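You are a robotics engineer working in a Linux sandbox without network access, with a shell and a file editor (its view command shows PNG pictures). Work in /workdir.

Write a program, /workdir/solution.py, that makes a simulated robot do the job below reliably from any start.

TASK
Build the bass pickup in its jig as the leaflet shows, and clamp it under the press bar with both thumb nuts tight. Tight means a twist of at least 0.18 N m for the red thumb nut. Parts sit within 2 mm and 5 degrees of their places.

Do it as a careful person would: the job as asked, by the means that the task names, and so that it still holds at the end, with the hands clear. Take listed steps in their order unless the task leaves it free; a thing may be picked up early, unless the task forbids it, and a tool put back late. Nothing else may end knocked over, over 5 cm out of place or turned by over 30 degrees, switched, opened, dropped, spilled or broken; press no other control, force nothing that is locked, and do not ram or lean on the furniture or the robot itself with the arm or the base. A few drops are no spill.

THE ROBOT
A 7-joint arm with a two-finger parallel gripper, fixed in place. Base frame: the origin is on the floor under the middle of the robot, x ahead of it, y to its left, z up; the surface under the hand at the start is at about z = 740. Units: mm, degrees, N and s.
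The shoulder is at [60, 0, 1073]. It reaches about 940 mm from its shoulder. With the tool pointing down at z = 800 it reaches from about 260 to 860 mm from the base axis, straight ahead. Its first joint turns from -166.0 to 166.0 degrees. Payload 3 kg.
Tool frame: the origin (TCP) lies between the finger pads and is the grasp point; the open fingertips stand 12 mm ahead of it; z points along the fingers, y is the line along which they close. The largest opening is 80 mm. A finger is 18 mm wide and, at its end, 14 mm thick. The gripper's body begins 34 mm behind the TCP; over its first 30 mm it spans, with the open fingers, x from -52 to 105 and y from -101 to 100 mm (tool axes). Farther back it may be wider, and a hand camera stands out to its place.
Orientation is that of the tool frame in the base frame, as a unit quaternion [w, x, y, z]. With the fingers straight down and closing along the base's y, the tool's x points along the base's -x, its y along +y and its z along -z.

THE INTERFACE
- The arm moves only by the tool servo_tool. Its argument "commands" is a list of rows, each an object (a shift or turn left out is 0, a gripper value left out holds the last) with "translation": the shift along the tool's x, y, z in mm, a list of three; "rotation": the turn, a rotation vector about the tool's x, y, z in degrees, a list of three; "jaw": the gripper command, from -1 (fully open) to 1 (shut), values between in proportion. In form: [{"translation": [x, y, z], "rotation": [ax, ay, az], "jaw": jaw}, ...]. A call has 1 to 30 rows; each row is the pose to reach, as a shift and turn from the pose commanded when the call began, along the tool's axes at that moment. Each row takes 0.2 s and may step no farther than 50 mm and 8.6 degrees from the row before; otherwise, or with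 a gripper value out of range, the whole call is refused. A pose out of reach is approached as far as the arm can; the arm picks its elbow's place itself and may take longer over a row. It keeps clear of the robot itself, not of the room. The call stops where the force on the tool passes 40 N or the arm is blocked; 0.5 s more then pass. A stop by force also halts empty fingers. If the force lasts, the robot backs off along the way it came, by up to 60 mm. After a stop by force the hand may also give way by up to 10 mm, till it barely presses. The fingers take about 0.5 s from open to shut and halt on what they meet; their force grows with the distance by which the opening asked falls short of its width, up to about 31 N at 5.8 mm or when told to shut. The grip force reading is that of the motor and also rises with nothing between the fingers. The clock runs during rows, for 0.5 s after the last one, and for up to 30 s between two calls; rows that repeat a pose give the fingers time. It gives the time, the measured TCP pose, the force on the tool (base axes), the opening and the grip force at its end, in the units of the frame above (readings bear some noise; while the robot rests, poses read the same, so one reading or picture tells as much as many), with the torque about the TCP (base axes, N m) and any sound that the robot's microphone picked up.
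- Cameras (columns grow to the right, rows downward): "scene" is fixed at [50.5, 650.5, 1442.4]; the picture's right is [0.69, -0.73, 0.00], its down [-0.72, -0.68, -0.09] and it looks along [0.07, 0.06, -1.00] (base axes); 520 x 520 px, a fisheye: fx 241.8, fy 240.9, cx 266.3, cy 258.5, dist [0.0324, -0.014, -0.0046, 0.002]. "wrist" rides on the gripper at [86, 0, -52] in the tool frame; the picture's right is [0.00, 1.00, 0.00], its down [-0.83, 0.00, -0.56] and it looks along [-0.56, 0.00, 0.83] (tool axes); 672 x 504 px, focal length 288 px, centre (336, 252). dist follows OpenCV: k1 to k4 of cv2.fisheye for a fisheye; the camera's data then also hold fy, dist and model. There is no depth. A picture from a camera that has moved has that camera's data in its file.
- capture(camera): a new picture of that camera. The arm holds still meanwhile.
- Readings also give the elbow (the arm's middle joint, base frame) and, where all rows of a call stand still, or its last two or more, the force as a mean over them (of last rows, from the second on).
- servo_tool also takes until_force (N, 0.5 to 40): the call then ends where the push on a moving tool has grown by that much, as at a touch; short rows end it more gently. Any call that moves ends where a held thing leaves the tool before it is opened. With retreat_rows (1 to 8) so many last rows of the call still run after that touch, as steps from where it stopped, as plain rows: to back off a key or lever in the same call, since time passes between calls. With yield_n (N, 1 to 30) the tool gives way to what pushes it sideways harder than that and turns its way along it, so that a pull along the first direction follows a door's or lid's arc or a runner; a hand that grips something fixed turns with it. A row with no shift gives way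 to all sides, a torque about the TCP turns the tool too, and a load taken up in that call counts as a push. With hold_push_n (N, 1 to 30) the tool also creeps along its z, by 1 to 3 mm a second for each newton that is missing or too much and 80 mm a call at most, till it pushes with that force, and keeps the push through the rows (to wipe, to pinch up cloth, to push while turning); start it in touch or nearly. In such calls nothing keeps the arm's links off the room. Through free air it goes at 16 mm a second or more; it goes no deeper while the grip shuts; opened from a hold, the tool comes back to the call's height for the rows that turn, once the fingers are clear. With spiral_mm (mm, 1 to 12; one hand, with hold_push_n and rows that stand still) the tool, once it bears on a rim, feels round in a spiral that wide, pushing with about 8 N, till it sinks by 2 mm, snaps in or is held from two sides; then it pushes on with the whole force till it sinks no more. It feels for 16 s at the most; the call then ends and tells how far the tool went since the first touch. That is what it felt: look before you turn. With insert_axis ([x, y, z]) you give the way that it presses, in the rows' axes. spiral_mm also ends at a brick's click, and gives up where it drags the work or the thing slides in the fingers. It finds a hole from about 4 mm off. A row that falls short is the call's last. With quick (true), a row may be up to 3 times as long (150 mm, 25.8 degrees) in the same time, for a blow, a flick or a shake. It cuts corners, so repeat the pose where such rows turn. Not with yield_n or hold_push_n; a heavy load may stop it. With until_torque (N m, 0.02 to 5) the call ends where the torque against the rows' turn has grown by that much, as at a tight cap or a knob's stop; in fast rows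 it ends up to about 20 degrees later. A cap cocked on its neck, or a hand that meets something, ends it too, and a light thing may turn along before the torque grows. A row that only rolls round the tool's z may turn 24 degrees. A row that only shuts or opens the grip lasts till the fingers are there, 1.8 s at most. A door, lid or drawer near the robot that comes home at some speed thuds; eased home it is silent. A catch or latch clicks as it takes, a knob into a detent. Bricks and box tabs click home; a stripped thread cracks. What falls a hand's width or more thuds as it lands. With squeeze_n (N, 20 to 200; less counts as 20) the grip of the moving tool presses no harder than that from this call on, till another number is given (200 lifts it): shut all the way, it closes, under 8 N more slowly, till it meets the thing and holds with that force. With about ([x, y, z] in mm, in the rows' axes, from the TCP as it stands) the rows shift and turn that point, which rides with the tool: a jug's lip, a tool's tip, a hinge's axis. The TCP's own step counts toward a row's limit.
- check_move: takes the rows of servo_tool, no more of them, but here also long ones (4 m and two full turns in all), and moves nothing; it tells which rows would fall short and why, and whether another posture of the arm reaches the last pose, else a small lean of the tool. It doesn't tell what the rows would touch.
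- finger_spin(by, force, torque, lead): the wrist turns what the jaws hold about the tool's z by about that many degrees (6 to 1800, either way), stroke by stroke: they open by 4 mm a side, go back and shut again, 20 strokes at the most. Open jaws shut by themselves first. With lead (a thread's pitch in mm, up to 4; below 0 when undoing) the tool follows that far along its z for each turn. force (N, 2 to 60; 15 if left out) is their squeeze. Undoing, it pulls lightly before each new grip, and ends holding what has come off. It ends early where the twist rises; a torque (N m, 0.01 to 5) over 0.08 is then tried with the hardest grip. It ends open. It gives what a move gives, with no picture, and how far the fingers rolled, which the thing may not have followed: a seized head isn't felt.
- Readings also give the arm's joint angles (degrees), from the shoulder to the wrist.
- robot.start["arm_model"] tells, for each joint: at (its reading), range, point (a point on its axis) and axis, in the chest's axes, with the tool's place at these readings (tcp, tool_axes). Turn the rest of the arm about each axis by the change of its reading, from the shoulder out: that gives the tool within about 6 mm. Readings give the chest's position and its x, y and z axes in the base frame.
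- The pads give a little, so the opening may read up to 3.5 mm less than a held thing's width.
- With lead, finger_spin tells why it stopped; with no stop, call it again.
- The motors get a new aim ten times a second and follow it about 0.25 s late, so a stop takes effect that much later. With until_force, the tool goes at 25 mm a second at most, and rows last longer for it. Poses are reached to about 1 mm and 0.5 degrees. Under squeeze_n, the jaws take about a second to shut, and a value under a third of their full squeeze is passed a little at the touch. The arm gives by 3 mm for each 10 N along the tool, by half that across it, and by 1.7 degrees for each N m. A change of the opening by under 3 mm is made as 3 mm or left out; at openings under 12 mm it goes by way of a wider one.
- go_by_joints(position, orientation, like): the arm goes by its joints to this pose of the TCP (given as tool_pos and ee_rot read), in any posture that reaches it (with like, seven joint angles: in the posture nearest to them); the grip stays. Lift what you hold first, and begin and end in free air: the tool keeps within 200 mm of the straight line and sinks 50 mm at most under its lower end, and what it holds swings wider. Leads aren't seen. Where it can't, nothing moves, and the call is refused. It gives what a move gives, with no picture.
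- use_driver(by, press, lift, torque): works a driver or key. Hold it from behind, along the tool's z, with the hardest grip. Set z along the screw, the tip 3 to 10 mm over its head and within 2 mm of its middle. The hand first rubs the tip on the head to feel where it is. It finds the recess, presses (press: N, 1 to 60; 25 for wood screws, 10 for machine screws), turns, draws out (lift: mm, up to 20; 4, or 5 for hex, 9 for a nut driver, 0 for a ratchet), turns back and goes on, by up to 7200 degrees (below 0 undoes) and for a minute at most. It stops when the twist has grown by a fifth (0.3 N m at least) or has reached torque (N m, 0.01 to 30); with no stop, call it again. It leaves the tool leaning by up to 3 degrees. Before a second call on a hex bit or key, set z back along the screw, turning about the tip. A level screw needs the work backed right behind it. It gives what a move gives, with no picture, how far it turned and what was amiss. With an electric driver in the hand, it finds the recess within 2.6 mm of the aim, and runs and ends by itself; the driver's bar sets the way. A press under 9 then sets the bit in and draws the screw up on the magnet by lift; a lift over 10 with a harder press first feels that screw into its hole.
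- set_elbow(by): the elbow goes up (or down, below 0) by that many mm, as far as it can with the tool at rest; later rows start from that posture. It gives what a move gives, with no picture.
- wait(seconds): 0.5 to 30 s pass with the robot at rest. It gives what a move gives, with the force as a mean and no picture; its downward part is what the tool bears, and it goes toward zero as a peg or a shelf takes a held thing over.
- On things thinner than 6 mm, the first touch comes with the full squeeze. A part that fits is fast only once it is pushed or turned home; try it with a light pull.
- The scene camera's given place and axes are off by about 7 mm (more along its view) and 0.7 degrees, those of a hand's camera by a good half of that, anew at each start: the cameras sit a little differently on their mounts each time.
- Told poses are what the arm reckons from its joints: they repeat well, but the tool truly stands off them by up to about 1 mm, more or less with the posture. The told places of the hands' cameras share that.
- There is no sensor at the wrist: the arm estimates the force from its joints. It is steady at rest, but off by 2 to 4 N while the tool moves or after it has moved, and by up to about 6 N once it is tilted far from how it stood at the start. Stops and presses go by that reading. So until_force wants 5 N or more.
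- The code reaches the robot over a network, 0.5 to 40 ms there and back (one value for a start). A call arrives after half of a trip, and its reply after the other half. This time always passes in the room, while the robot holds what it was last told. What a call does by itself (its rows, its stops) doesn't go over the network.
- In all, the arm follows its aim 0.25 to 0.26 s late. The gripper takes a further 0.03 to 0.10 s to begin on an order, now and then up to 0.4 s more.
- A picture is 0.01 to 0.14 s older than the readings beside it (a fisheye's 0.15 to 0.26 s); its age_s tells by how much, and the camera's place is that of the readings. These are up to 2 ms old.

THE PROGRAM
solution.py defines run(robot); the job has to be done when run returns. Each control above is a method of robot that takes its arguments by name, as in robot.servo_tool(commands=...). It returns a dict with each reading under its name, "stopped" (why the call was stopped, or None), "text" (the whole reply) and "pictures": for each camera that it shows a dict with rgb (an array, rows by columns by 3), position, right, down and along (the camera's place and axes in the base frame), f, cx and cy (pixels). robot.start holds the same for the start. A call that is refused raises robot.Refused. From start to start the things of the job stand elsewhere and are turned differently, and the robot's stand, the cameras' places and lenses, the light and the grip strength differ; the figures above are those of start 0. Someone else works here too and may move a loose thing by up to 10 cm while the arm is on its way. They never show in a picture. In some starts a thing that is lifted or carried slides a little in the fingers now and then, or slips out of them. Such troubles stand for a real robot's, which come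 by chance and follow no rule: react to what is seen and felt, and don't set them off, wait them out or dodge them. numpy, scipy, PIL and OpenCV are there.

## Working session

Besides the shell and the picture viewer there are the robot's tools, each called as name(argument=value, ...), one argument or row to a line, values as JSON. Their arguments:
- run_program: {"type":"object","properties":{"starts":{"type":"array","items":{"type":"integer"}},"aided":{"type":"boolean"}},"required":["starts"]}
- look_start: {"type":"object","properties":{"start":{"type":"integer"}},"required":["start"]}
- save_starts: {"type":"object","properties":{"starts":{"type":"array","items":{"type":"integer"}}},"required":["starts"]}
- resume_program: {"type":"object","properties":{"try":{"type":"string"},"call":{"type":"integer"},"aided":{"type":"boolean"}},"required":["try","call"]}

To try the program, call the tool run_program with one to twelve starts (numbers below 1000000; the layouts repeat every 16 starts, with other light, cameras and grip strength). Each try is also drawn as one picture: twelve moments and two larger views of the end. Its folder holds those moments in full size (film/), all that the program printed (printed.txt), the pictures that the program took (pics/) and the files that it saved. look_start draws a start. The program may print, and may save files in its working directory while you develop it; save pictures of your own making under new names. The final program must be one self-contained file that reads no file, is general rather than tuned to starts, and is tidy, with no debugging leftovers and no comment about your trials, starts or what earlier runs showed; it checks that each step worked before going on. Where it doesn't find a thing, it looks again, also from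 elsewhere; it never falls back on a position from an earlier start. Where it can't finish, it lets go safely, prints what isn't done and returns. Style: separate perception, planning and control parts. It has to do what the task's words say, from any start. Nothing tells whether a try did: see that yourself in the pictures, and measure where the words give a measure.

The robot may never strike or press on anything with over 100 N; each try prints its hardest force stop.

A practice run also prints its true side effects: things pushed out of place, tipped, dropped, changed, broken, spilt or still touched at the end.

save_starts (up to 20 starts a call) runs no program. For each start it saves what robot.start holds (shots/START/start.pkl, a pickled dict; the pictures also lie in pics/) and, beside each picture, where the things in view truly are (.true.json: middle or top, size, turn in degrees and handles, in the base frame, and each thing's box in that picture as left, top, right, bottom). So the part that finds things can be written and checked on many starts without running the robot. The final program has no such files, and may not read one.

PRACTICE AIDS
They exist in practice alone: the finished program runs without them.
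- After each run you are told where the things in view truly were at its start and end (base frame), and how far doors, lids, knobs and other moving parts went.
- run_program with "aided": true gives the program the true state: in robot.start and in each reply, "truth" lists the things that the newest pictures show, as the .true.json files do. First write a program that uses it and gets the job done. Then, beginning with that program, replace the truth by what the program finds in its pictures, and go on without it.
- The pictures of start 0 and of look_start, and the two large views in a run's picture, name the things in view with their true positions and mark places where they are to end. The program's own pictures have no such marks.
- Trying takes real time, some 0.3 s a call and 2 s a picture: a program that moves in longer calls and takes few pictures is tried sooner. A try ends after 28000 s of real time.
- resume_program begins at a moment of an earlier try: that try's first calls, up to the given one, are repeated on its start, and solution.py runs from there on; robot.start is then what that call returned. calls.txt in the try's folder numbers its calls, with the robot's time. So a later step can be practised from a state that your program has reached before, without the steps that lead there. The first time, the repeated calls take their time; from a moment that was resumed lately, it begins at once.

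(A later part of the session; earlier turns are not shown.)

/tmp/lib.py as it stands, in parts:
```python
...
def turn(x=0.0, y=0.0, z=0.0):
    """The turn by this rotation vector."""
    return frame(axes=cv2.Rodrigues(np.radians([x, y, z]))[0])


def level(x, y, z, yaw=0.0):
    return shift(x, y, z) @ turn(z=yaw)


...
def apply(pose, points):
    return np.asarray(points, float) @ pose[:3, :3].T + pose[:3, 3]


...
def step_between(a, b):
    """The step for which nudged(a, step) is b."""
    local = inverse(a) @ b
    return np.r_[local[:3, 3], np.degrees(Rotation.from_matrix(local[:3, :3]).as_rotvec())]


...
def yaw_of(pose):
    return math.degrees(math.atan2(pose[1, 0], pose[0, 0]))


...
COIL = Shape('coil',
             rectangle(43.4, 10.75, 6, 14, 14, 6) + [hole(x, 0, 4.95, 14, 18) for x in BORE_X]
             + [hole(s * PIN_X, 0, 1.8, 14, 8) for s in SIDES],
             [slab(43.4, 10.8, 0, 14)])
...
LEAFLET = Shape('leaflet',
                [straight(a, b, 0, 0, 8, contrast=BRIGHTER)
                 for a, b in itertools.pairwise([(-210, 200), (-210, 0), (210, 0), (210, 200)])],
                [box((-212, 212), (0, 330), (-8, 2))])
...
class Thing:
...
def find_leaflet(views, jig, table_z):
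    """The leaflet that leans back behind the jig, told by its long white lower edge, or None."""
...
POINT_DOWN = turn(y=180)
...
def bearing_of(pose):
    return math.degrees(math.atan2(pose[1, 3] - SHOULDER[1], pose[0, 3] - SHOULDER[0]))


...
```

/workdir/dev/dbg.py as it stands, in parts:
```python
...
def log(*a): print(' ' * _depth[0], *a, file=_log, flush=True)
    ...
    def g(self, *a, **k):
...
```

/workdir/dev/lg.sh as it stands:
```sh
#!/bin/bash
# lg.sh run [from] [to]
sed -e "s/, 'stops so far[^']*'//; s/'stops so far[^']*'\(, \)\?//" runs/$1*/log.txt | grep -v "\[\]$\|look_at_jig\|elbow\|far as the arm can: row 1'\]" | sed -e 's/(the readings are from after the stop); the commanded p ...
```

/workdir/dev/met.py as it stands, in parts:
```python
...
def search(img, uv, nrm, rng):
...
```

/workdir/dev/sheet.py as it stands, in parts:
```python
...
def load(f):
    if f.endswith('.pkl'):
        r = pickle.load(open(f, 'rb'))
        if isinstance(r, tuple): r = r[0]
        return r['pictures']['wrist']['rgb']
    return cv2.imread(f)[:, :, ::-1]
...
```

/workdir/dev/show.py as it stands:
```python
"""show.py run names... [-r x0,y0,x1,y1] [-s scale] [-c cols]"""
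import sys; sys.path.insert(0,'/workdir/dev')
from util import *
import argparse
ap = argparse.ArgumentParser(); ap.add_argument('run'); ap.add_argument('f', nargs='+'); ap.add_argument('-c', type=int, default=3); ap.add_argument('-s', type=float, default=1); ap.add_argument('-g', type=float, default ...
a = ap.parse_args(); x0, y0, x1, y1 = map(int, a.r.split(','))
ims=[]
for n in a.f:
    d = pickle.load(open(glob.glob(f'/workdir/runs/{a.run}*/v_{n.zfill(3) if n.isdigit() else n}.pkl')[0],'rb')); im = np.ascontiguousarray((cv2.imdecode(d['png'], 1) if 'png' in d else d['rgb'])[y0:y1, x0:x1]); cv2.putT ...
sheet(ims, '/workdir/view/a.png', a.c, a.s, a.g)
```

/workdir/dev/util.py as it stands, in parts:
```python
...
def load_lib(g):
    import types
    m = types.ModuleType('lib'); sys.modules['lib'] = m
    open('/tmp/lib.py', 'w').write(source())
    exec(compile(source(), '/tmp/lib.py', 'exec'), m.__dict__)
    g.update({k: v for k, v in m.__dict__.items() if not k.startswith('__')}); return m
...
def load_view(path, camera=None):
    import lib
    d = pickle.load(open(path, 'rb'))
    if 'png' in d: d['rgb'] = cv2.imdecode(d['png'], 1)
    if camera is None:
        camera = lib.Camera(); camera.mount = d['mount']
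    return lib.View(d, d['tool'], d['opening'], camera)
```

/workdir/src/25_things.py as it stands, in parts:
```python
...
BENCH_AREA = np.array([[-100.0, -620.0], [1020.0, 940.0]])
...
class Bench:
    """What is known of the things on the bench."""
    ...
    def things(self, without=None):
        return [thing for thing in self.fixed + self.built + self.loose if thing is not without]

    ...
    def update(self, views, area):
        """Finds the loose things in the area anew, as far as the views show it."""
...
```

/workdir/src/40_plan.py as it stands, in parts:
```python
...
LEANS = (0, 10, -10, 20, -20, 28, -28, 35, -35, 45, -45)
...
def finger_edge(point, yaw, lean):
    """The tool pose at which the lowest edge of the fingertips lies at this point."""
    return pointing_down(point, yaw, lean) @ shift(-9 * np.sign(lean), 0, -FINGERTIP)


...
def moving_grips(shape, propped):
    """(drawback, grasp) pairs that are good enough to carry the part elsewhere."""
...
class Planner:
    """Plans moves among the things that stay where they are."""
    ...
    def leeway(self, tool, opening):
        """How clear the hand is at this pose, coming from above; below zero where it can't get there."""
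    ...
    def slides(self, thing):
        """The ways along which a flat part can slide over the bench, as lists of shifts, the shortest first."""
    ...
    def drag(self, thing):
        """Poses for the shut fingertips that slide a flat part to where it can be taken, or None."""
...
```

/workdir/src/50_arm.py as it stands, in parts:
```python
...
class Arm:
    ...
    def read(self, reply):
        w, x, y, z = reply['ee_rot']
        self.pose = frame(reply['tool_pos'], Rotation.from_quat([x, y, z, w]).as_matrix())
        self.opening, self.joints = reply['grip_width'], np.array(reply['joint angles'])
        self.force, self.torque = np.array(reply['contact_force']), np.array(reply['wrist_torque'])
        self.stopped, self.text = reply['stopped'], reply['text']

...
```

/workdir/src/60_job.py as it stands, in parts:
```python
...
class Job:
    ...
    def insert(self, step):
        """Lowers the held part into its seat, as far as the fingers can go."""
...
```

run_program(
  starts=[21,22,23,24,25,26,27,28,29,30,31,32],
)

```text
start 21: the program ran to its end; ended at 814 s after 410 calls; force stops 0; side effects: none; picture: runs/015_start21/film.png
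truly, at the start (base frame, mm): brass baseplate middle [437.0, 684.0, 746.0], turned -18.0 degrees; wound coil middle [437.0, 379.0, 747.0], turned -41.0 degrees; wound coil middle [333.0, 480.0, 747.0], turned -16.0 degrees; rod magnet middle [540.0, 572.0, 749.0], turned -74.0 degrees; rod magnet middle [686.0, 488.0, 749.0], turned -16.0 degrees; rod magnet middle [717.0, 522.0, 749.0], turned 19.0 degrees; rod magnet middle [521.0, 426.0, 749.0], turned -37.0 degrees; rod magnet middle [589.0, 580.0, 749.0], turned -3.0 degrees; rod magnet middle [736.0, 406.0, 749.0], turned 18.0 degrees; pickup cover shell middle [233.0, 692.0, 748.0], turned -162.0 degrees; press bar middle [493.0, 210.0, 746.0], turned 145.0 degrees; red thumb nut middle [867.0, 216.0, 747.0], turned -125.0 degrees; red thumb nut middle [788.0, 316.0, 747.0], turned -32.0 degrees; plate rest middle [414.0, 555.0, 745.0], turned -45.0 degrees
truly, at the end (base frame, mm): brass baseplate middle [598.0, 456.0, 762.0], turned -45.0 degrees; pickup cover shell middle [599.0, 456.0, 767.0], turned 135.0 degrees; press bar middle [598.0, 457.0, 784.0], turned 135.0 degrees; red thumb nut middle [646.0, 408.0, 798.0], turned -89.0 degrees; red thumb nut middle [549.0, 504.0, 798.0], turned 19.0 degrees; magnet holder middle [732.0, 272.0, 748.0], turned -45.0 degrees; pickup leaflet middle [765.0, 668.0, 873.0], turned -48.0 degrees; plate rest middle [414.0, 555.0, 745.0], turned -45.0 degrees
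The pickup is built and clamped.
real time 883 s, 410 calls, 108 pictures

start 22: the program ran to its end; ended at 879 s after 436 calls; force stops 0; side effects: none; picture: runs/015_start22/film.png
truly, at the start (base frame, mm): brass baseplate middle [509.0, 302.0, 746.0], turned -169.0 degrees; wound coil middle [553.0, 393.0, 747.0], turned 143.0 degrees; wound coil middle [798.0, 406.0, 747.0], turned 68.0 degrees; rod magnet middle [660.0, -9.0, 749.0], turned 86.0 degrees; rod magnet middle [730.0, -86.0, 749.0], turned 83.0 degrees; rod magnet middle [787.0, 200.0, 749.0], turned -29.0 degrees; rod magnet middle [797.0, 106.0, 749.0], turned -124.0 degrees; rod magnet middle [614.0, 289.0, 749.0], turned -129.0 degrees; rod magnet middle [793.0, 274.0, 749.0], turned 168.0 degrees; rod magnet middle [794.0, 332.0, 749.0], turned 164.0 degrees; rod magnet middle [598.0, 85.0, 749.0], turned 124.0 degrees; pickup cover shell middle [594.0, 673.0, 748.0], turned -72.0 degrees; press bar middle [530.0, 115.0, 746.0], turned -62.0 degrees; red thumb nut middle [753.0, -34.0, 747.0], turned -11.0 degrees; red thumb nut middle [788.0, 50.0, 747.0], turned 70.0 degrees
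truly, at the end (base frame, mm): brass baseplate middle [694.0, 350.0, 762.0], turned 90.0 degrees; pickup cover shell middle [695.0, 351.0, 767.0], turned -90.0 degrees; press bar middle [695.0, 350.0, 784.0], turned -90.0 degrees; red thumb nut middle [695.0, 282.0, 798.0], turned -3.0 degrees; red thumb nut middle [695.0, 418.0, 798.0], turned 59.0 degrees; magnet holder middle [660.0, 125.0, 748.0], turned -90.0 degrees; pickup leaflet middle [956.0, 303.0, 873.0], turned -96.0 degrees; plate rest middle [635.0, 550.0, 745.0], turned -90.0 degrees
The pickup is built and clamped.
real time 997 s, 436 calls, 113 pictures

start 23: the program ran to its end; ended at 938 s after 461 calls; force stops 0; side effects: none; picture: runs/015_start23/film.png
truly, at the start (base frame, mm): brass baseplate middle [71.0, 747.0, 746.0], turned 139.0 degrees; wound coil middle [547.0, 649.0, 747.0], turned 94.0 degrees; wound coil middle [351.0, 507.0, 747.0], turned 88.0 degrees; rod magnet middle [629.0, 592.0, 749.0], turned -20.0 degrees; rod magnet middle [492.0, 389.0, 749.0], turned 176.0 degrees; rod magnet middle [651.0, 328.0, 749.0], turned -164.0 degrees; rod magnet middle [619.0, 632.0, 749.0], turned 24.0 degrees; rod magnet middle [429.0, 429.0, 749.0], turned -168.0 degrees; rod magnet middle [467.0, 404.0, 749.0], turned 64.0 degrees; rod magnet middle [650.0, 271.0, 749.0], turned 158.0 degrees; pickup cover shell middle [199.0, 657.0, 748.0], turned 122.0 degrees; press bar middle [718.0, 490.0, 746.0], turned -50.0 degrees; red thumb nut middle [541.0, 296.0, 747.0], turned -13.0 degrees; red thumb nut middle [748.0, 333.0, 747.0], turned 89.0 degrees; magnet holder middle [590.0, 414.0, 748.0], turned -45.0 degrees
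truly, at the end (base frame, mm): brass baseplate middle [456.0, 597.0, 762.0], turned 135.0 degrees; pickup cover shell middle [456.0, 597.0, 767.0], turned 135.0 degrees; press bar middle [456.0, 597.0, 784.0], turned -45.0 degrees; red thumb nut middle [408.0, 646.0, 798.0], turned -5.0 degrees; red thumb nut middle [504.0, 549.0, 798.0], turned 104.0 degrees; magnet holder middle [590.0, 414.0, 748.0], turned -45.0 degrees; pickup leaflet middle [642.0, 796.0, 873.0], turned -47.0 degrees; plate rest middle [272.0, 696.0, 745.0], turned -45.0 degrees
Trying again: the coil is no longer where it was.
The pickup is built and clamped.
real time 971 s, 461 calls, 124 pictures

start 24: the program ran to its end; ended at 842 s after 406 calls; force stops 0; side effects: none; picture: runs/015_start24/film.png
truly, at the start (base frame, mm): brass baseplate middle [492.0, 285.0, 746.0], turned 14.0 degrees; wound coil middle [745.0, 399.0, 747.0], turned 98.0 degrees; wound coil middle [512.0, 464.0, 747.0], turned 152.0 degrees; rod magnet middle [526.0, 135.0, 749.0], turned 28.0 degrees; rod magnet middle [723.0, 251.0, 749.0], turned 98.0 degrees; rod magnet middle [517.0, -50.0, 749.0], turned 178.0 degrees; rod magnet middle [678.0, -35.0, 749.0], turned 158.0 degrees; rod magnet middle [603.0, -17.0, 749.0], turned -65.0 degrees; rod magnet middle [498.0, 370.0, 749.0], turned -165.0 degrees; rod magnet middle [511.0, 19.0, 749.0], turned 109.0 degrees; rod magnet middle [725.0, 189.0, 749.0], turned 41.0 degrees; pickup cover shell middle [466.0, 564.0, 748.0], turned 31.0 degrees; press bar middle [790.0, -79.0, 746.0], turned 87.0 degrees; red thumb nut middle [584.0, 235.0, 747.0], turned 124.0 degrees; red thumb nut middle [475.0, 113.0, 747.0], turned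 -9.0 degrees; magnet holder middle [610.0, 125.0, 748.0], turned -90.0 degrees
truly, at the end (base frame, mm): brass baseplate middle [645.0, 350.0, 762.0], turned 90.0 degrees; pickup cover shell middle [645.0, 349.0, 767.0], turned -90.0 degrees; press bar middle [645.0, 350.0, 784.0], turned 90.0 degrees; red thumb nut middle [645.0, 418.0, 798.0], turned 124.0 degrees; red thumb nut middle [645.0, 282.0, 798.0], turned -39.0 degrees; magnet holder middle [610.0, 125.0, 748.0], turned -90.0 degrees; pickup leaflet middle [898.0, 417.0, 873.0], turned -85.0 degrees; plate rest middle [585.0, 550.0, 745.0], turned -90.0 degrees
Trying again: the baseplate is no longer where it was.
The pickup is built and clamped.
real time 918 s, 406 calls, 113 pictures

start 25: the program ran to its end; ended at 949 s after 499 calls; force stops 0; side effects: none; picture: runs/015_start25/film.png
truly, at the start (base frame, mm): brass baseplate middle [599.0, 457.0, 753.0], turned -125.0 degrees; wound coil middle [751.0, 540.0, 747.0], turned 88.0 degrees; wound coil middle [452.0, 469.0, 747.0], turned -24.0 degrees; rod magnet middle [579.0, -40.0, 749.0], turned -50.0 degrees; rod magnet middle [469.0, 61.0, 749.0], turned 159.0 degrees; rod magnet middle [718.0, 209.0, 749.0], turned 142.0 degrees; rod magnet middle [514.0, 10.0, 749.0], turned 155.0 degrees; rod magnet middle [510.0, 168.0, 749.0], turned -160.0 degrees; rod magnet middle [743.0, 359.0, 749.0], turned 81.0 degrees; rod magnet middle [735.0, 63.0, 749.0], turned 131.0 degrees; rod magnet middle [550.0, 292.0, 749.0], turned -175.0 degrees; pickup cover shell middle [639.0, 633.0, 748.0], turned -49.0 degrees; press bar middle [789.0, -5.0, 746.0], turned 167.0 degrees; red thumb nut middle [518.0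, 236.0, 747.0], turned -84.0 degrees; red thumb nut middle [709.0, -91.0, 747.0], turned -141.0 degrees; magnet holder middle [610.0, 75.0, 748.0], turned -90.0 degrees
truly, at the end (base frame, mm): brass baseplate middle [645.0, 300.0, 762.0], turned 90.0 degrees; pickup cover shell middle [645.0, 300.0, 767.0], turned -90.0 degrees; press bar middle [645.0, 300.0, 784.0], turned -90.0 degrees; red thumb nut middle [645.0, 368.0, 798.0], turned -170.0 degrees; red thumb nut middle [645.0, 232.0, 798.0], turned -135.0 degrees; magnet holder middle [610.0, 75.0, 748.0], turned -90.0 degrees; pickup leaflet middle [902.0, 362.0, 873.0], turned -95.0 degrees; plate rest middle [584.0, 517.0, 745.0], turned -88.0 degrees
The pickup is built and clamped.
real time 1014 s, 499 calls, 112 pictures

start 26: the program ran to its end; ended at 1418 s after 942 calls; force stops 0; side effects: none; picture: runs/015_start26/film.png
truly, at the start (base frame, mm): brass baseplate middle [714.0, 426.0, 746.0], turned -30.0 degrees; wound coil middle [697.0, 304.0, 747.0], turned -173.0 degrees; wound coil middle [732.0, 234.0, 747.0], turned -38.0 degrees; rod magnet middle [741.0, -103.0, 749.0], turned 27.0 degrees; rod magnet middle [633.0, -243.0, 749.0], turned 23.0 degrees; rod magnet middle [559.0, 138.0, 749.0], turned -42.0 degrees; rod magnet middle [674.0, -44.0, 749.0], turned 55.0 degrees; rod magnet middle [830.0, -164.0, 749.0], turned 77.0 degrees; rod magnet middle [472.0, 178.0, 749.0], turned -48.0 degrees; rod magnet middle [544.0, 24.0, 749.0], turned 139.0 degrees; rod magnet middle [406.0, -103.0, 749.0], turned 67.0 degrees; pickup cover shell middle [569.0, 434.0, 748.0], turned -143.0 degrees; press bar middle [810.0, -241.0, 746.0], turned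 -9.0 degrees; red thumb nut middle [446.0, -282.0, 747.0], turned 177.0 degrees; red thumb nut middle [750.0, 10.0, 747.0], turned -13.0 degrees; magnet holder middle [610.0, -125.0, 748.0], turned -90.0 degrees
truly, at the end (base frame, mm): brass baseplate middle [645.0, 100.0, 762.0], turned -90.0 degrees; pickup cover shell middle [645.0, 100.0, 767.0], turned -90.0 degrees; press bar middle [645.0, 100.0, 784.0], turned 90.0 degrees; red thumb nut middle [645.0, 32.0, 798.0], turned -152.0 degrees; red thumb nut middle [645.0, 168.0, 798.0], turned 35.0 degrees; magnet holder middle [610.0, -125.0, 748.0], turned -90.0 degrees; pickup leaflet middle [887.0, 84.0, 873.0], turned -91.0 degrees; plate rest middle [585.0, 300.0, 745.0], turned -90.0 degrees
Trying again: the coil is no longer where it was.
The pickup is built and clamped.
real time 1451 s, 942 calls, 113 pictures

start 27: the program ran to its end; ended at 840 s after 395 calls; force stops 0; side effects: none; picture: runs/015_start27/film.png
truly, at the start (base frame, mm): brass baseplate middle [763.0, 479.0, 746.0], turned -60.0 degrees; wound coil middle [733.0, 246.0, 747.0], turned -36.0 degrees; wound coil middle [615.0, 504.0, 747.0], turned 87.0 degrees; rod magnet middle [814.0, -208.0, 749.0], turned 163.0 degrees; rod magnet middle [680.0, -186.0, 749.0], turned -65.0 degrees; rod magnet middle [541.0, -16.0, 749.0], turned 38.0 degrees; rod magnet middle [615.0, -125.0, 749.0], turned 64.0 degrees; rod magnet middle [697.0, 109.0, 749.0], turned 111.0 degrees; rod magnet middle [466.0, -102.0, 749.0], turned 98.0 degrees; rod magnet middle [733.0, 124.0, 749.0], turned 37.0 degrees; pickup cover shell middle [525.0, 229.0, 748.0], turned 124.0 degrees; press bar middle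 [701.0, 5.0, 746.0], turned -92.0 degrees; red thumb nut middle [442.0, 174.0, 747.0], turned 8.0 degrees; red thumb nut middle [426.0, -24.0, 747.0], turned 143.0 degrees; magnet holder middle [610.0, -25.0, 748.0], turned -90.0 degrees
truly, at the end (base frame, mm): brass baseplate middle [645.0, 200.0, 762.0], turned -90.0 degrees; pickup cover shell middle [645.0, 200.0, 767.0], turned 90.0 degrees; press bar middle [645.0, 200.0, 784.0], turned -90.0 degrees; red thumb nut middle [645.0, 268.0, 798.0], turned -13.0 degrees; red thumb nut middle [645.0, 132.0, 798.0], turned 140.0 degrees; magnet holder middle [610.0, -25.0, 748.0], turned -90.0 degrees; pickup leaflet middle [895.0, 140.0, 873.0], turned -89.0 degrees; plate rest middle [585.0, 400.0, 745.0], turned -90.0 degrees
The pickup is built and clamped.
real time 915 s, 395 calls, 106 pictures

start 28: the program ran to its end; ended at 896 s after 446 calls; force stops 0; side effects: none; picture: runs/015_start28/film.png
truly, at the start (base frame, mm): brass baseplate middle [570.0, 385.0, 754.0], turned -180.0 degrees; wound coil middle [550.0, 217.0, 747.0], turned -75.0 degrees; wound coil middle [747.0, 521.0, 747.0], turned 47.0 degrees; rod magnet middle [723.0, 248.0, 749.0], turned -52.0 degrees; rod magnet middle [563.0, 285.0, 749.0], turned -78.0 degrees; rod magnet middle [698.0, -172.0, 749.0], turned -172.0 degrees; rod magnet middle [733.0, 294.0, 749.0], turned 33.0 degrees; rod magnet middle [673.0, -116.0, 749.0], turned -20.0 degrees; rod magnet middle [765.0, 273.0, 749.0], turned 32.0 degrees; rod magnet middle [420.0, -43.0, 749.0], turned -28.0 degrees; pickup cover shell middle [502.0, 592.0, 748.0], turned 41.0 degrees; press bar middle [747.0, 91.0, 746.0], turned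 -93.0 degrees; red thumb nut middle [530.0, 136.0, 747.0], turned -40.0 degrees; red thumb nut middle [455.0, 142.0, 747.0], turned 117.0 degrees; plate rest middle [597.0, 431.0, 745.0], turned -96.0 degrees
truly, at the end (base frame, mm): brass baseplate middle [645.0, 200.0, 762.0], turned 90.0 degrees; pickup cover shell middle [646.0, 200.0, 767.0], turned 90.0 degrees; press bar middle [645.0, 200.0, 784.0], turned -90.0 degrees; red thumb nut middle [645.0, 268.0, 798.0], turned -22.0 degrees; red thumb nut middle [645.0, 132.0, 798.0], turned 90.0 degrees; magnet holder middle [610.0, -25.0, 748.0], turned -90.0 degrees; pickup leaflet middle [887.0, 243.0, 873.0], turned -90.0 degrees; plate rest middle [600.0, 435.0, 745.0], turned -99.0 degrees
The pickup is built and clamped.
real time 974 s, 446 calls, 117 pictures

start 29: the program ran to its end; ended at 4114 s after 1185 calls; force stops 0; side effects: none; picture: runs/015_start29/film.png
truly, at the start (base frame, mm): brass baseplate middle [411.0, 568.0, 746.0], turned 79.0 degrees; wound coil middle [718.0, 407.0, 747.0], turned -89.0 degrees; wound coil middle [514.0, 429.0, 747.0], turned 172.0 degrees; rod magnet middle [443.0, 147.0, 749.0], turned -145.0 degrees; rod magnet middle [539.0, 296.0, 749.0], turned -176.0 degrees; rod magnet middle [445.0, 212.0, 749.0], turned -53.0 degrees; rod magnet middle [499.0, 114.0, 749.0], turned -109.0 degrees; rod magnet middle [754.0, 176.0, 749.0], turned 121.0 degrees; rod magnet middle [515.0, 164.0, 749.0], turned 169.0 degrees; rod magnet middle [643.0, -42.0, 749.0], turned 3.0 degrees; pickup cover shell middle [678.0, 556.0, 748.0], turned -157.0 degrees; press bar middle [700.0, 178.0, 746.0], turned -83.0 degrees; red thumb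 nut middle [708.0, 312.0, 747.0], turned -179.0 degrees; red thumb nut middle [676.0, 35.0, 747.0], turned -58.0 degrees; magnet holder middle [610.0, 175.0, 748.0], turned -90.0 degrees
truly, at the end (base frame, mm): brass baseplate middle [645.0, 400.0, 762.0], turned 90.0 degrees; wound coil middle [718.0, 407.0, 747.0], turned -89.0 degrees; wound coil middle [634.0, 400.0, 766.0], turned 90.0 degrees; rod magnet middle [443.0, 147.0, 749.0], turned -145.0 degrees; rod magnet middle [539.0, 296.0, 749.0], turned -176.0 degrees; rod magnet middle [499.0, 114.0, 749.0], turned -109.0 degrees; rod magnet middle [754.0, 176.0, 749.0], turned 121.0 degrees; rod magnet middle [515.0, 164.0, 749.0], turned 169.0 degrees; pickup cover shell middle [678.0, 556.0, 748.0], turned -157.0 degrees; press bar middle [700.0, 178.0, 746.0], turned -83.0 degrees; red thumb nut middle [721.0, 320.0, 747.0], turned 44.0 degrees; pickup leaflet middle [895.0, 272.0, 873.0], turned -84.0 degrees; magnet holder middle [610.0, 175.0, 748.0], turned -90.0 degrees; plate rest middle [585.0, 600.0, 745.0], turned -90.0 degrees
Trying again: no good hold of the coil.
Trying again: no good hold of the coil.
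Trying again: no good hold of the coil.
Trying again: no good hold of the coil.
Trying again: no good hold of the coil.
Trying again: no good hold of the coil.
Trying again: no good hold of the coil.
Trying again: no good hold of the coil.
Trying again: no good hold of the coil.
Trying again: no good hold of the coil.
Not done: the coil could not be fitted.
real time 6496 s, 1185 calls, 319 pictures

start 30: the program ran to its end; ended at 1564 s after 680 calls; force stops 6, the hardest at 40 N; side effects: none; picture: runs/015_start30/film.png
truly, at the start (base frame, mm): brass baseplate middle [266.0, 463.0, 752.0], turned -117.0 degrees; wound coil middle [393.0, 680.0, 747.0], turned -38.0 degrees; wound coil middle [410.0, 447.0, 747.0], turned 27.0 degrees; rod magnet middle [499.0, 647.0, 749.0], turned 105.0 degrees; rod magnet middle [421.0, 531.0, 749.0], turned 173.0 degrees; rod magnet middle [724.0, 373.0, 749.0], turned -51.0 degrees; rod magnet middle [729.0, 266.0, 749.0], turned -24.0 degrees; rod magnet middle [759.0, 422.0, 749.0], turned 173.0 degrees; rod magnet middle [561.0, 622.0, 749.0], turned -168.0 degrees; rod magnet middle [797.0, 313.0, 749.0], turned 131.0 degrees; rod magnet middle [444.0, 415.0, 749.0], turned 78.0 degrees; pickup cover shell middle [277.0, 771.0, 748.0], turned 114.0 degrees; press bar middle [576.0, 271.0, 746.0], turned -27.0 degrees; red thumb nut middle [520.0, 399.0, 747.0], turned -38.0 degrees; red thumb nut middle [856.0, 389.0, 747.0], turned -5.0 degrees; magnet holder middle [661.0, 343.0, 748.0], turned -45.0 degrees
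truly, at the end (base frame, mm): brass baseplate middle [266.0, 465.0, 746.0], turned -117.0 degrees; wound coil middle [534.0, 533.0, 763.0], turned -43.0 degrees; wound coil middle [514.0, 519.0, 763.0], turned -46.0 degrees; rod magnet middle [499.0, 647.0, 749.0], turned 105.0 degrees; rod magnet middle [421.0, 531.0, 749.0], turned 173.0 degrees; rod magnet middle [724.0, 373.0, 749.0], turned -51.0 degrees; rod magnet middle [729.0, 266.0, 749.0], turned -24.0 degrees; rod magnet middle [759.0, 422.0, 749.0], turned 173.0 degrees; rod magnet middle [561.0, 622.0, 749.0], turned -168.0 degrees; rod magnet middle [797.0, 313.0, 749.0], turned 131.0 degrees; rod magnet middle [444.0, 415.0, 749.0], turned 78.0 degrees; pickup cover shell middle [277.0, 771.0, 748.0], turned 114.0 degrees; press bar middle [576.0, 271.0, 746.0], turned -27.0 degrees; red thumb nut middle [520.0, 399.0, 747.0], turned -38.0 degrees; red thumb nut middle [856.0, 389.0, 747.0], turned -5.0 degrees
Trying again: a move fell short (stopped in row 4: the held thing left the tool; the commanded pose is now the measured one).
Trying again: the coil is not seen in its place.
Trying again: the coil did not go in.
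Trying again: the coil did not go in.
Trying again: the coil did not go in.
Trying again: the coil did not go in.
Trying again: the coil did not go in.
Trying again: the coil did not go in.
Trying again: the coil is not seen in its place.
Not done: no coil is to be found.
real time 2805 s, 680 calls, 180 pictures

start 31: the program ran to its end; ended at 843 s after 434 calls; force stops 0; side effects: none; picture: runs/015_start31/film.png
truly, at the start (base frame, mm): brass baseplate middle [500.0, 82.0, 746.0], turned -37.0 degrees; wound coil middle [491.0, 240.0, 747.0], turned 93.0 degrees; wound coil middle [678.0, 427.0, 747.0], turned -67.0 degrees; rod magnet middle [715.0, 277.0, 749.0], turned -130.0 degrees; rod magnet middle [722.0, -194.0, 749.0], turned -17.0 degrees; rod magnet middle [637.0, -143.0, 749.0], turned -160.0 degrees; rod magnet middle [552.0, -230.0, 749.0], turned 125.0 degrees; rod magnet middle [588.0, 310.0, 749.0], turned -134.0 degrees; rod magnet middle [733.0, -114.0, 749.0], turned 21.0 degrees; rod magnet middle [797.0, 255.0, 749.0], turned -14.0 degrees; rod magnet middle [708.0, 33.0, 749.0], turned -129.0 degrees; pickup cover shell middle [470.0, 484.0, 748.0], turned -147.0 degrees; press bar middle [832.0, -116.0, 746.0], turned -93.0 degrees; red thumb nut middle [708.0, 87.0, 747.0], turned 46.0 degrees; red thumb nut middle [756.0, -74.0, 747.0], turned 41.0 degrees; magnet holder middle [610.0, -25.0, 748.0], turned -90.0 degrees
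truly, at the end (base frame, mm): brass baseplate middle [645.0, 200.0, 762.0], turned -90.0 degrees; pickup cover shell middle [646.0, 200.0, 767.0], turned -90.0 degrees; press bar middle [646.0, 200.0, 784.0], turned -90.0 degrees; red thumb nut middle [645.0, 268.0, 798.0], turned 0.0 degrees; red thumb nut middle [645.0, 132.0, 798.0], turned 55.0 degrees; magnet holder middle [610.0, -25.0, 748.0], turned -90.0 degrees; pickup leaflet middle [922.0, 213.0, 873.0], turned -88.0 degrees; plate rest middle [585.0, 400.0, 745.0], turned -90.0 degrees
The pickup is built and clamped.
real time 971 s, 434 calls, 102 pictures

start 32: the program ran to its end; ended at 869 s after 398 calls; force stops 0; side effects: none; picture: runs/015_start32/film.png
truly, at the start (base frame, mm): brass baseplate middle [623.0, 626.0, 746.0], turned 129.0 degrees; wound coil middle [548.0, 232.0, 747.0], turned 30.0 degrees; wound coil middle [669.0, 477.0, 747.0], turned -31.0 degrees; rod magnet middle [777.0, 56.0, 749.0], turned 62.0 degrees; rod magnet middle [468.0, 49.0, 749.0], turned 139.0 degrees; rod magnet middle [545.0, 158.0, 749.0], turned -25.0 degrees; rod magnet middle [894.0, 78.0, 749.0], turned 47.0 degrees; rod magnet middle [479.0, 166.0, 749.0], turned 120.0 degrees; rod magnet middle [464.0, 19.0, 749.0], turned 17.0 degrees; rod magnet middle [607.0, -25.0, 749.0], turned -66.0 degrees; rod magnet middle [706.0, 381.0, 749.0], turned 14.0 degrees; pickup cover shell middle [534.0, 375.0, 748.0], turned -92.0 degrees; press bar middle [700.0, 100.0, 746.0], turned -93.0 degrees; red thumb nut middle [654.0, -45.0, 747.0], turned -86.0 degrees; red thumb nut middle [462.0, -58.0, 747.0], turned -138.0 degrees; magnet holder middle [610.0, 75.0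, 748.0], turned -90.0 degrees
truly, at the end (base frame, mm): brass baseplate middle [645.0, 300.0, 762.0], turned 90.0 degrees; pickup cover shell middle [645.0, 300.0, 767.0], turned -90.0 degrees; press bar middle [646.0, 300.0, 784.0], turned -90.0 degrees; red thumb nut middle [645.0, 368.0, 798.0], turned -91.0 degrees; red thumb nut middle [645.0, 232.0, 798.0], turned -143.0 degrees; magnet holder middle [610.0, 75.0, 748.0], turned -90.0 degrees; pickup leaflet middle [878.0, 351.0, 873.0], turned -90.0 degrees; plate rest middle [585.0, 500.0, 745.0], turned -90.0 degrees
The pickup is built and clamped.
real time 965 s, 398 calls, 109 pictures
```

```bash
cd /workdir; W=190 bash dev/lg.sh 015_start30 1 42; python3 dev/show.py 015_start30 24 25 26 27 30 31 -s 0.65
```

```text
take_stock() #0
build(baseplate) #55
take(baseplate@[265.7 462.7 746.1]/y64/t7, G[-0.   0.  10.5] y0 t0 o65) #56
fit refit v25 baseplate q0.92 s1.00 [ 1.1 -0.4 -0.3 -1.4  0.4 -0.2]
lower(24.7, 2.0) #60 -> -0.1
fit refit v26 baseplate q0.84 s1.00 [-0.8  0.3 -0.2 -0.1 -0.6  0. ]
* t121 [265.8 461.4 784.3] F [0.9 1.1 0.1] o 0.0 ['stopped in row 4: the held thing left the tool; the commanded pose is now the measured one']
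!! Setback('a move fell short (stopped in row 4: the held thing left the tool; the commanded pose is now the measured one)')
recover() #65
look_around([265.8 461.4 784.3]) #67
update [27, 30] new: ['baseplate@[266.4 464.6 740. ]/y63/t0', 'plate rest@[265.2 538.7 739.8]/y177/t0'] gone: ['plate rest@[264.  529.9 739.6]/y167/t0']
seen_in_place(baseplate) #75
fit look_at_seat v31 baseplate q0.48 s0.88 [ 0.1  0.  -0.5  0.1  0.   0. ]
fit look_at_seat v31 baseplate q0.48 s0.88 [-0.3  0.  -0.   0.   0.   0. ] -> [526.8 526.5 756.3]
build(coil) #77
take(coil@[410.6 447.  739.6]/y27/t0, G[ 0. -0. 21.] y180 t0 o36) #77
fit refit v32 coil q0.82 s1.00 [-0.6 -0.2  0.3 -0.   0.   0. ]
lower(17.4, 2.0) #81 -> 0.2
fit refit v33 coil q0.78 s1.00 [-0.2  0.2  0.2 -0.   0.   0.2]
fit fit_hold v34 coil q0.89 s0.93 [-0.4 -0.  -0.2  0.1 -0.1  0.3] -> True
insert(coil) #87
fit fit_hold v35 coil q0.92 s0.93 [ 0.1 -0.  -0.1 -0.   0.   0. ]
lined [0.9 0.7 0.1] [ 0.2 -0.5 -0.3 -0.1  0.1]
lower(13.1) #92 -> 0.2
aside [ 0.2 -0.5 -0.3 -0.1  0.1]
let_go() #93 -> coil@[519.4 518.6 757.5]/y135/t0
seen_in_place(coil) #94
fit look_at_seat v36 coil q0.92 s1.00 [-0.2 -1.2 -3.4  0.9  0.1 -0.8]
recover() #96
look_around([518.5 519.1 807. ]) #98
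seen_in_place(coil) #106
fit look_at_seat v41 coil q0.94 s1.00 [-0.2 -1.2 -3.4  0.8  0.1 -0.8]
take(coil@[392.4 679.8 739.9]/y142/t0, G[-0.  0. 21.] y0 t0 o36) #108
fit refit v42 coil q0.85 s1.00 [-0.4 -0.2 -0.1 -0.   0.  -0.3]
lower(18.4, 2.0) #110 -> -0.1
fit refit v43 coil q0.85 s1.00 [-0.1  0.1  0.1  0.  -0.  -0.1]
fit fit_hold v44 coil q0.93 s0.94 [-0.1 -0.  -0.1  0.   0.  -0.4] -> True
insert(coil) #115
fit fit_hold v45 coil q0.92 s0.94 [ 0. -0. -0. -0. -0.  0.]
lined [0.2 0.5 0.1] [-0.3 -0.6  0.2 -0.1  0.1]
lower(13.6) #120
```

View /workdir/view/a.png

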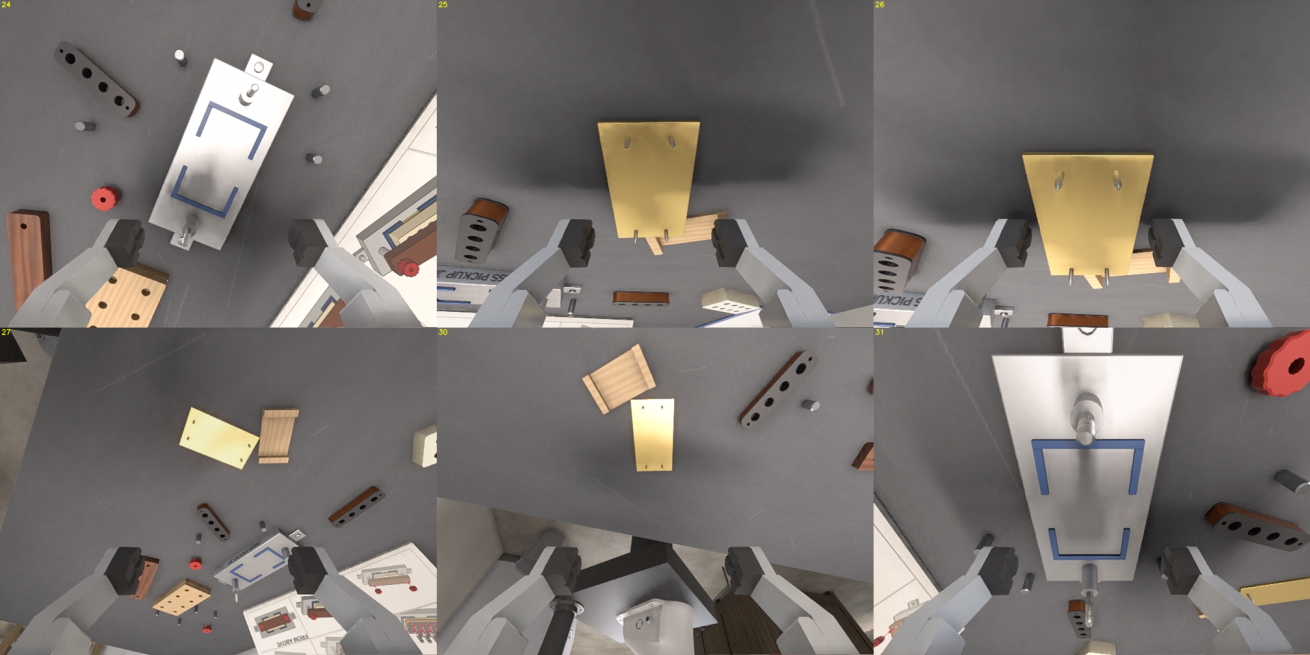

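```bash
cd /workdir && W=130 bash dev/lg.sh 015_start30 | grep -B7 -m2 "passed its limit"; echo; W=150 bash dev/lg.sh 015_start29 | sed -n '/build(coil)/,$p' | grep -v "^fit\|^lower\|^lined\|^aside" | head -50; python3 dev/show.py 015_start29 22 23 -s 0.9
```

```text
lower(12.5) #146
* t276 [518.4 518.4 789.7] F [1.5 0.4 0.2] o 21.0 ["stopped in row 6: touch"] -> 12.2
aside [-0.3 -0.3  0.1 -0.1  0.2]
lower(10.7) #147
* t278 [519.1 518.1 789.9] F [ 1.1  0.7 -0.7] o 21.0 ["stopped in row 5: touch"] -> 10.9
aside [ 0.4 -0.6  0.  -0.2  0.2]
feel_for_hole() #148
* t285 [515.8 518.3 789.9] F [-1.3  0.8  1.1] o 21.0 ['stopped in row 2: the force on the tool passed its limit at 40 N ']
--
lower(13.3) #203
* t403 [519.7 518.9 790.9] F [ 2.4 -2.   0.4] o 21.0 ["stopped in row 7: touch"] -> 12.7
aside [-0.2 -0.9 -0.1 -0.1 -0.3]
lower(11.2) #204
* t404 [519.3 518.5 790.9] F [ 2.1 -2.2  1.6] o 21.0 ["stopped in row 4: touch"] -> 11.2
aside [-0.2 -0.3 -0.1 -0.1 -0.3]
feel_for_hole() #205
* t412 [523.  515.9 789.9] F [ 1.9 -0.2  1.9] o 21.0 ['stopped in row 2: the force on the tool passed its limit at 40 N ']

build(coil) #72
take(coil@[514.1 428.3 739.8]/y172/t0, G[-0.  0. 21.] y0 t0 o36) #72
insert(coil) #79
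let_go() #85 -> coil@[633.8 400.1 756.5]/y89/t0
seen_in_place(coil) #86
build(coil) #88
take(thumb nut@[707.5 311.6 739.9]/y-0/t0, G[ 0.  -0.  16.5] y165 t0 o40) #88
set_down() #97
* t197 [721.4 320.4 756.2] F [-1.5  0.7  2.2] o 24.6 ["stopped in row 12: touch"] -> 2.3
let_go() #99 -> thumb nut@[720.6 319.8 740. ]/y180/t0
take(thumb nut@[720.6 319.8 739.9]/y180/t0, G[-0.   0.  16.5] y-30 t0 o40) #102
set_down() #112
let_go() #114 -> thumb nut@[720.2 320.3 737. ]/y180/t0
take(thumb nut@[720.2 320.3 739.9]/y180/t0, G[-0.   0.  16.5] y-30 t0 o40) #116
set_down() #123
let_go() #125 -> thumb nut@[720.4 320.3 737.3]/y180/t0
take(thumb nut@[720.4 320.3 739.9]/y180/t0, G[-0.   0.  16.5] y-30 t0 o40) #127
set_down() #135
let_go() #137 -> thumb nut@[720.8 319.7 740. ]/y180/t0
take(thumb nut@[720.8 319.7 739.9]/y180/t0, G[-0.   0.  16.5] y-30 t0 o40) #139
set_down() #146
* t384 [720.6 320.7 756.3] F [-0.9  1.2  1.7] o 24.6 ["stopped in row 12: touch"] -> 3.3
let_go() #148 -> thumb nut@[719.7 320.  739.8]/y180/t0
take(thumb nut@[719.7 320.  739.9]/y180/t0, G[-0.   0.  16.5] y-30 t0 o40) #150
set_down() #159
* t431 [721.3 320.2 756.4] F [ 0.4  0.2 -0.1] o 24.6 ["stopped in row 11: touch"] -> 3.8
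let_go() #161 -> thumb nut@[719.8 320.3 739.8]/y180/t0
take(thumb nut@[719.8 320.3 739.9]/y180/t0, G[-0.   0.  16.5] y-30 t0 o40) #163
set_down() #171
* t477 [719.4 320.1 756.3] F [1.3 0.8 2.1] o 24.6 ["stopped in row 11: touch"] -> 2.7
let_go() #173 -> thumb nut@[719.6 320.2 739.9]/y-180/t0
take(thumb nut@[719.6 320.2 739.9]/y-180/t0, G[-0.   0.  16.5] y-30 t0 o40) #175
set_down() #183
* t523 [721.2 320.1 756.5] F [0.6 0.5 1.6] o 24.6 ["stopped in row 11: touch"] -> 3.0
let_go() #185 -> thumb nut@[720.2 320.5 739.5]/y180/t0
recover() #187
look_around([720.7 320.2 783.4]) #189
seen_in_place(coil) #198
take(thumb nut@[720.7 320.  739.8]/y-0/t0, G[ 0.  -0.  16.5] y150 t0 o40) #200
set_down() #208
let_go() #210 -> thumb nut@[720.6 319.9 739.8]/y-180/t0
take(thumb nut@[720.6 319.9 739.9]/y-180/t0, G[-0.   0.  16.5] y-30 t0 o40) #212
set_down() #219
* t641 [720.4 319.8 756.6] F [-0.7 -0.1  2.9] o 24.6 ["stopped in row 12: touch"] -> 3.8
let_go() #221 -> thumb nut@[719.5 320.2 739.5]/y-180/t0
take(thumb nut@[719.5 320.2 739.9]/y-180/t0, G[-0.   0.  16.5] y-30 t0 o40) #223
set_down() #233
* t689 [721.1 319.8 756.8] F [0.2 0.4 2.7] o 24.6 ["stopped in row 11: touch"] -> 3.3
let_go() #235 -> thumb nut@[720.3 319.9 739.8]/y180/t0
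take(thumb nut@[720.3 319.9 739.9]/y180/t0, G[-0.   0.  16.5] y-30 t0 o40) #237
```

View /workdir/view/a.png

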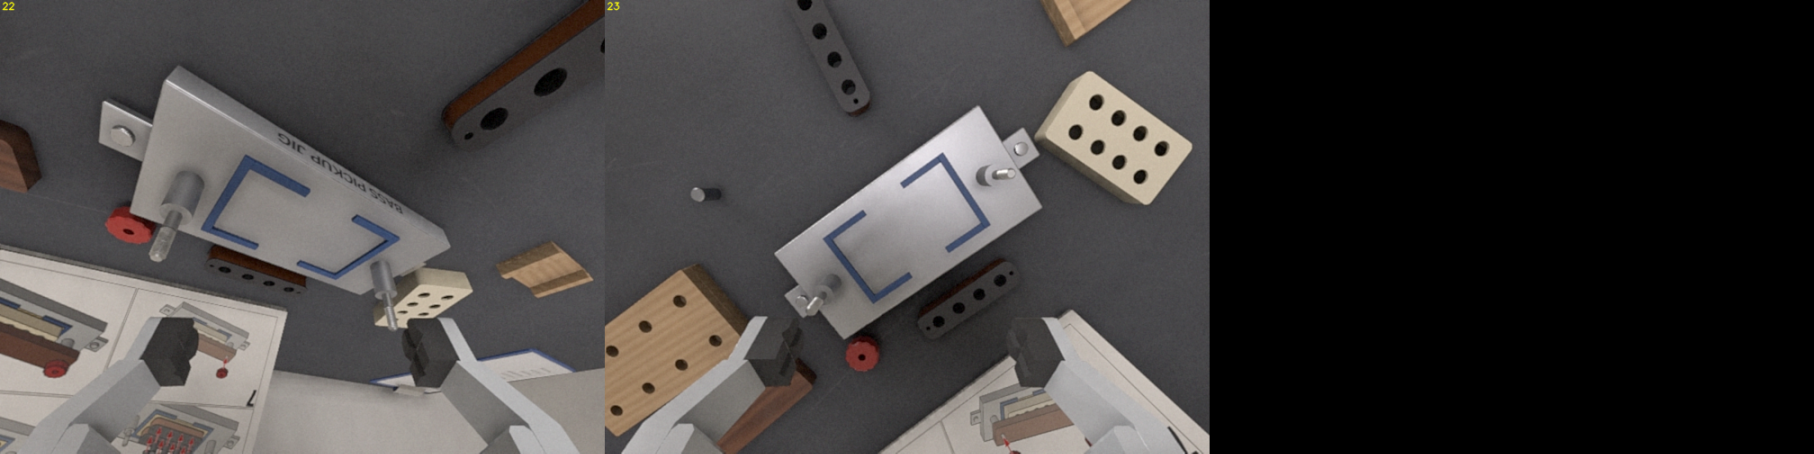

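```bash
cd /workdir && cat > dev/rebuild.py <<'EOF'
import sys; sys.path.insert(0,'/workdir/dev')
from util import *; m=load_lib(globals())
for run in sorted(glob.glob(f'runs/{sys.argv[1]}*')):
    import re
    first=int(re.search(r'fit refit v(\d+)',open(run+'/log.txt').read()).group(1))
    fs=sorted(glob.glob(run+'/v_*.pkl'))[:first+1]; cam=load_view(fs[-1]).camera
    vs=[load_view(f,cam) for f in fs[:-1]]
    far=[v for v in vs if v.tool[2,3]>970]; near=[v for v in vs if v.tool[2,3]<=970]
    jig=next(f for f in map(fit_jig,near[::-1]) if f).pose; jig=level(*jig[:2,3],756.3,yaw_of(jig))
    b=Bench(jig,find_leaflet(far[-16:],jig,739.9)); b.update(far[-16:],BENCH_AREA)
    pickle.dump([(t.shape.name,t.pose) for t in b.things()],open(run+'/bench.pkl','wb')); print(run,len(b.things()),b.fixed[1].pose[:3,3].round(),round(yaw_of(b.fixed[1].pose),1),flush=True)
EOF
python3 dev/rebuild.py 015; python3 dev/rebuild.py 013
cat > dev/t17.py <<'EOF'
import sys; sys.path.insert(0,'dev')
from util import *; m=load_lib(globals()); import inv
np.set_printoptions(precision=1,suppress=True,linewidth=200)
S=dict(inv.S,leaflet=LEAFLET)
for name,ts in (('inv',inv.things(13)),('run',[Thing(S[n],p) for n,p in pickle.load(open('runs/015_start29/bench.pkl','rb'))])):
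    coil=max((t for t in ts if t.shape is COIL),key=lambda t:t.pose[0,3]); leaf=[t for t in ts if t.shape is LEAFLET][0]
    P=Planner([t for t in ts if t is not coil],739.9); print(name,coil.pose[:3,3],leaf.pose[:3,3],yaw_of(leaf.pose))
    L=sorted(((P.leeway(coil.pose@turn(z=y)@g.tool,g.opening),y,g.tool[:3,3],step_between(POINT_DOWN,g.tool)[3:],g.opening) for d,g in moving_grips(COIL,False) for y in (0,180)),key=lambda l:-l[0])
    for l in L[:4]: print(l)
    ways=[w for w in P.slides(coil) if len(w)>1]; print(len(ways), P.drag(coil) is not None)
    for lean in LEANS: print(lean,[round(max(P.leeway(finger_edge(apply(coil.pose,(x,0,13)),bearing_of(coil.pose)+yaw,lean),0) for x in (0,-24,24)),1) for yaw in range(-90,200,30)])
EOF
python3 dev/t17.py
```

```text
runs/015_start21 19 [695. 602. 742.] -47.9
runs/015_start22 19 [859. 314. 745.] -95.5
runs/015_start23 19 [571. 730. 742.] -46.9
runs/015_start24 19 [801. 409. 746.] -85.0
runs/015_start25 19 [806. 370. 745.] -95.6
runs/015_start26 19 [790.  86. 745.] -90.7
runs/015_start27 19 [798. 139. 745.] -88.8
runs/015_start28 19 [789. 244. 746.] -89.9
runs/015_start29 19 [798. 263. 745.] -84.1
runs/015_start30 19 [626. 660. 744.] -50.2
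runs/015_start31 19 [825. 208. 745.] -88.2
runs/015_start32 19 [782. 349. 745.] -89.7
runs/013_start17 19 [831. 248. 745.] -88.8
runs/013_start18 19 [801. 259. 745.] -95.6
runs/013_start19 19 [812. 369. 743.] -87.9
runs/013_start20 19 [844. 390. 744.] -84.6
inv [719.  408.1 740.1] [799.9 263.8 745.2] -84.01836078583598
(0.8984499978974441, 0, array([-22. ,   0.5,  17.4]), array([  5.2, -10. ,  -0.5]), np.float64(28.6))
(0.8963868042458216, 0, array([-31.4,   0.5,  16.1]), array([ 5.3,  0. , -0. ]), np.float64(28.6))
(0.7493168298944042, 0, array([-11.5,   0.5,  17.4]), array([  5.2, -10. ,  -0.5]), np.float64(28.6))
(0.7472876250704132, 0, array([-20.9,   0.5,  16.1]), array([ 5.3,  0. , -0. ]), np.float64(28.6))
632 True
0 [-2.5, 9.0, 9.0, 5.2, 1.2, 0.0, -2.5, 9.0, 9.0, 5.2]
10 [-0.1, 3.2, 9.0, 5.2, 4.7, 1.1, -4.0, 3.6, -1.0, -0.4]
-10 [-4.0, 4.5, 9.0, 4.4, -1.0, -1.0, 0.4, 9.0, 9.0, 5.2]
20 [4.9, -6.6, 9.0, -4.7, 6.5, -2.1, -9.9, -1.0, -1.0, -1.0]
-20 [-9.9, -1.0, -1.0, -1.0, -1.0, -1.0, 6.7, 9.0, 7.7, 4.4]
28 [-1.0, -12.5, 7.0, -12.9, 4.7, -6.2, -14.9, -1.0, -1.0, -1.0]
-28 [-14.9, -1.0, -1.0, -1.0, -1.0, -1.0, 9.0, 2.3, -0.2, 4.4]
35 [-1.0, -16.5, -1.0, -1.0, -1.0, -10.0, -1.0, -1.0, -1.0, -1.0]
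-35 [-1.0, -1.0, -1.0, -1.0, -1.0, -1.0, 6.8, -5.2, -1.0, -1.0]
45 [-1.0, -1.0, -1.0, -1.0, -1.0, -1.0, -1.0, -1.0, -1.0, -1.0]
-45 [-1.0, -1.0, -1.0, -1.0, -1.0, -1.0, -1.0, -1.0, -1.0, -12.5]
run [717.5 406.7 739.8] [797.7 263.1 744.6] -84.07881234465961
(0.34604822984458394, 0, array([-31.4,   0.5,  16.1]), array([ 5.3,  0. , -0. ]), np.float64(28.6))
(0.33258657553010806, 0, array([-22. ,   0.5,  17.4]), array([  5.2, -10. ,  -0.5]), np.float64(28.6))
(0.17896744238883144, 0, array([-20.9,   0.5,  16.1]), array([ 5.3,  0. , -0. ]), np.float64(28.6))
(0.1654631780726845, 0, array([-11.5,   0.5,  17.4]), array([  5.2, -10. ,  -0.5]), np.float64(28.6))
620 False
0 [-2.7, 9.0, 9.0, 4.5, 0.5, -0.6, -2.7, 9.0, 9.0, 4.5]
10 [-0.8, 2.9, 9.0, 4.5, 4.1, 0.5, -4.6, 2.8, -1.0, -1.0]
-10 [-4.6, 4.2, 9.0, 4.3, -1.0, -1.0, -0.3, 9.0, 9.0, 4.5]
20 [-1.0, -7.0, 9.0, -5.4, 6.5, -2.7, -10.5, -1.0, -1.0, -1.0]
-20 [-10.5, -1.0, -1.0, -1.0, -1.0, -1.0, 6.0, 9.0, 7.2, 4.3]
28 [-1.0, -12.5, 6.8, -12.7, 4.5, -6.5, -15.4, -1.0, -1.0, -1.0]
-28 [-15.4, -1.0, -1.0, -1.0, -1.0, -1.0, 9.0, 1.9, 0.0, 4.3]
35 [-1.0, -16.0, -1.0, -13.1, -1.0, -10.5, -19.8, -1.0, -1.0, -1.0]
-35 [-19.8, -1.0, -1.0, -1.0, -1.0, -1.0, 6.6, -5.7, -1.0, -1.0]
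45 [-1.0, -1.0, -1.0, -1.0, -1.0, -1.0, -1.0, -1.0, -1.0, -1.0]
-45 [-1.0, -1.0, -1.0, -1.0, -1.0, -1.0, -1.0, -1.0, -1.0, -12.1]
```

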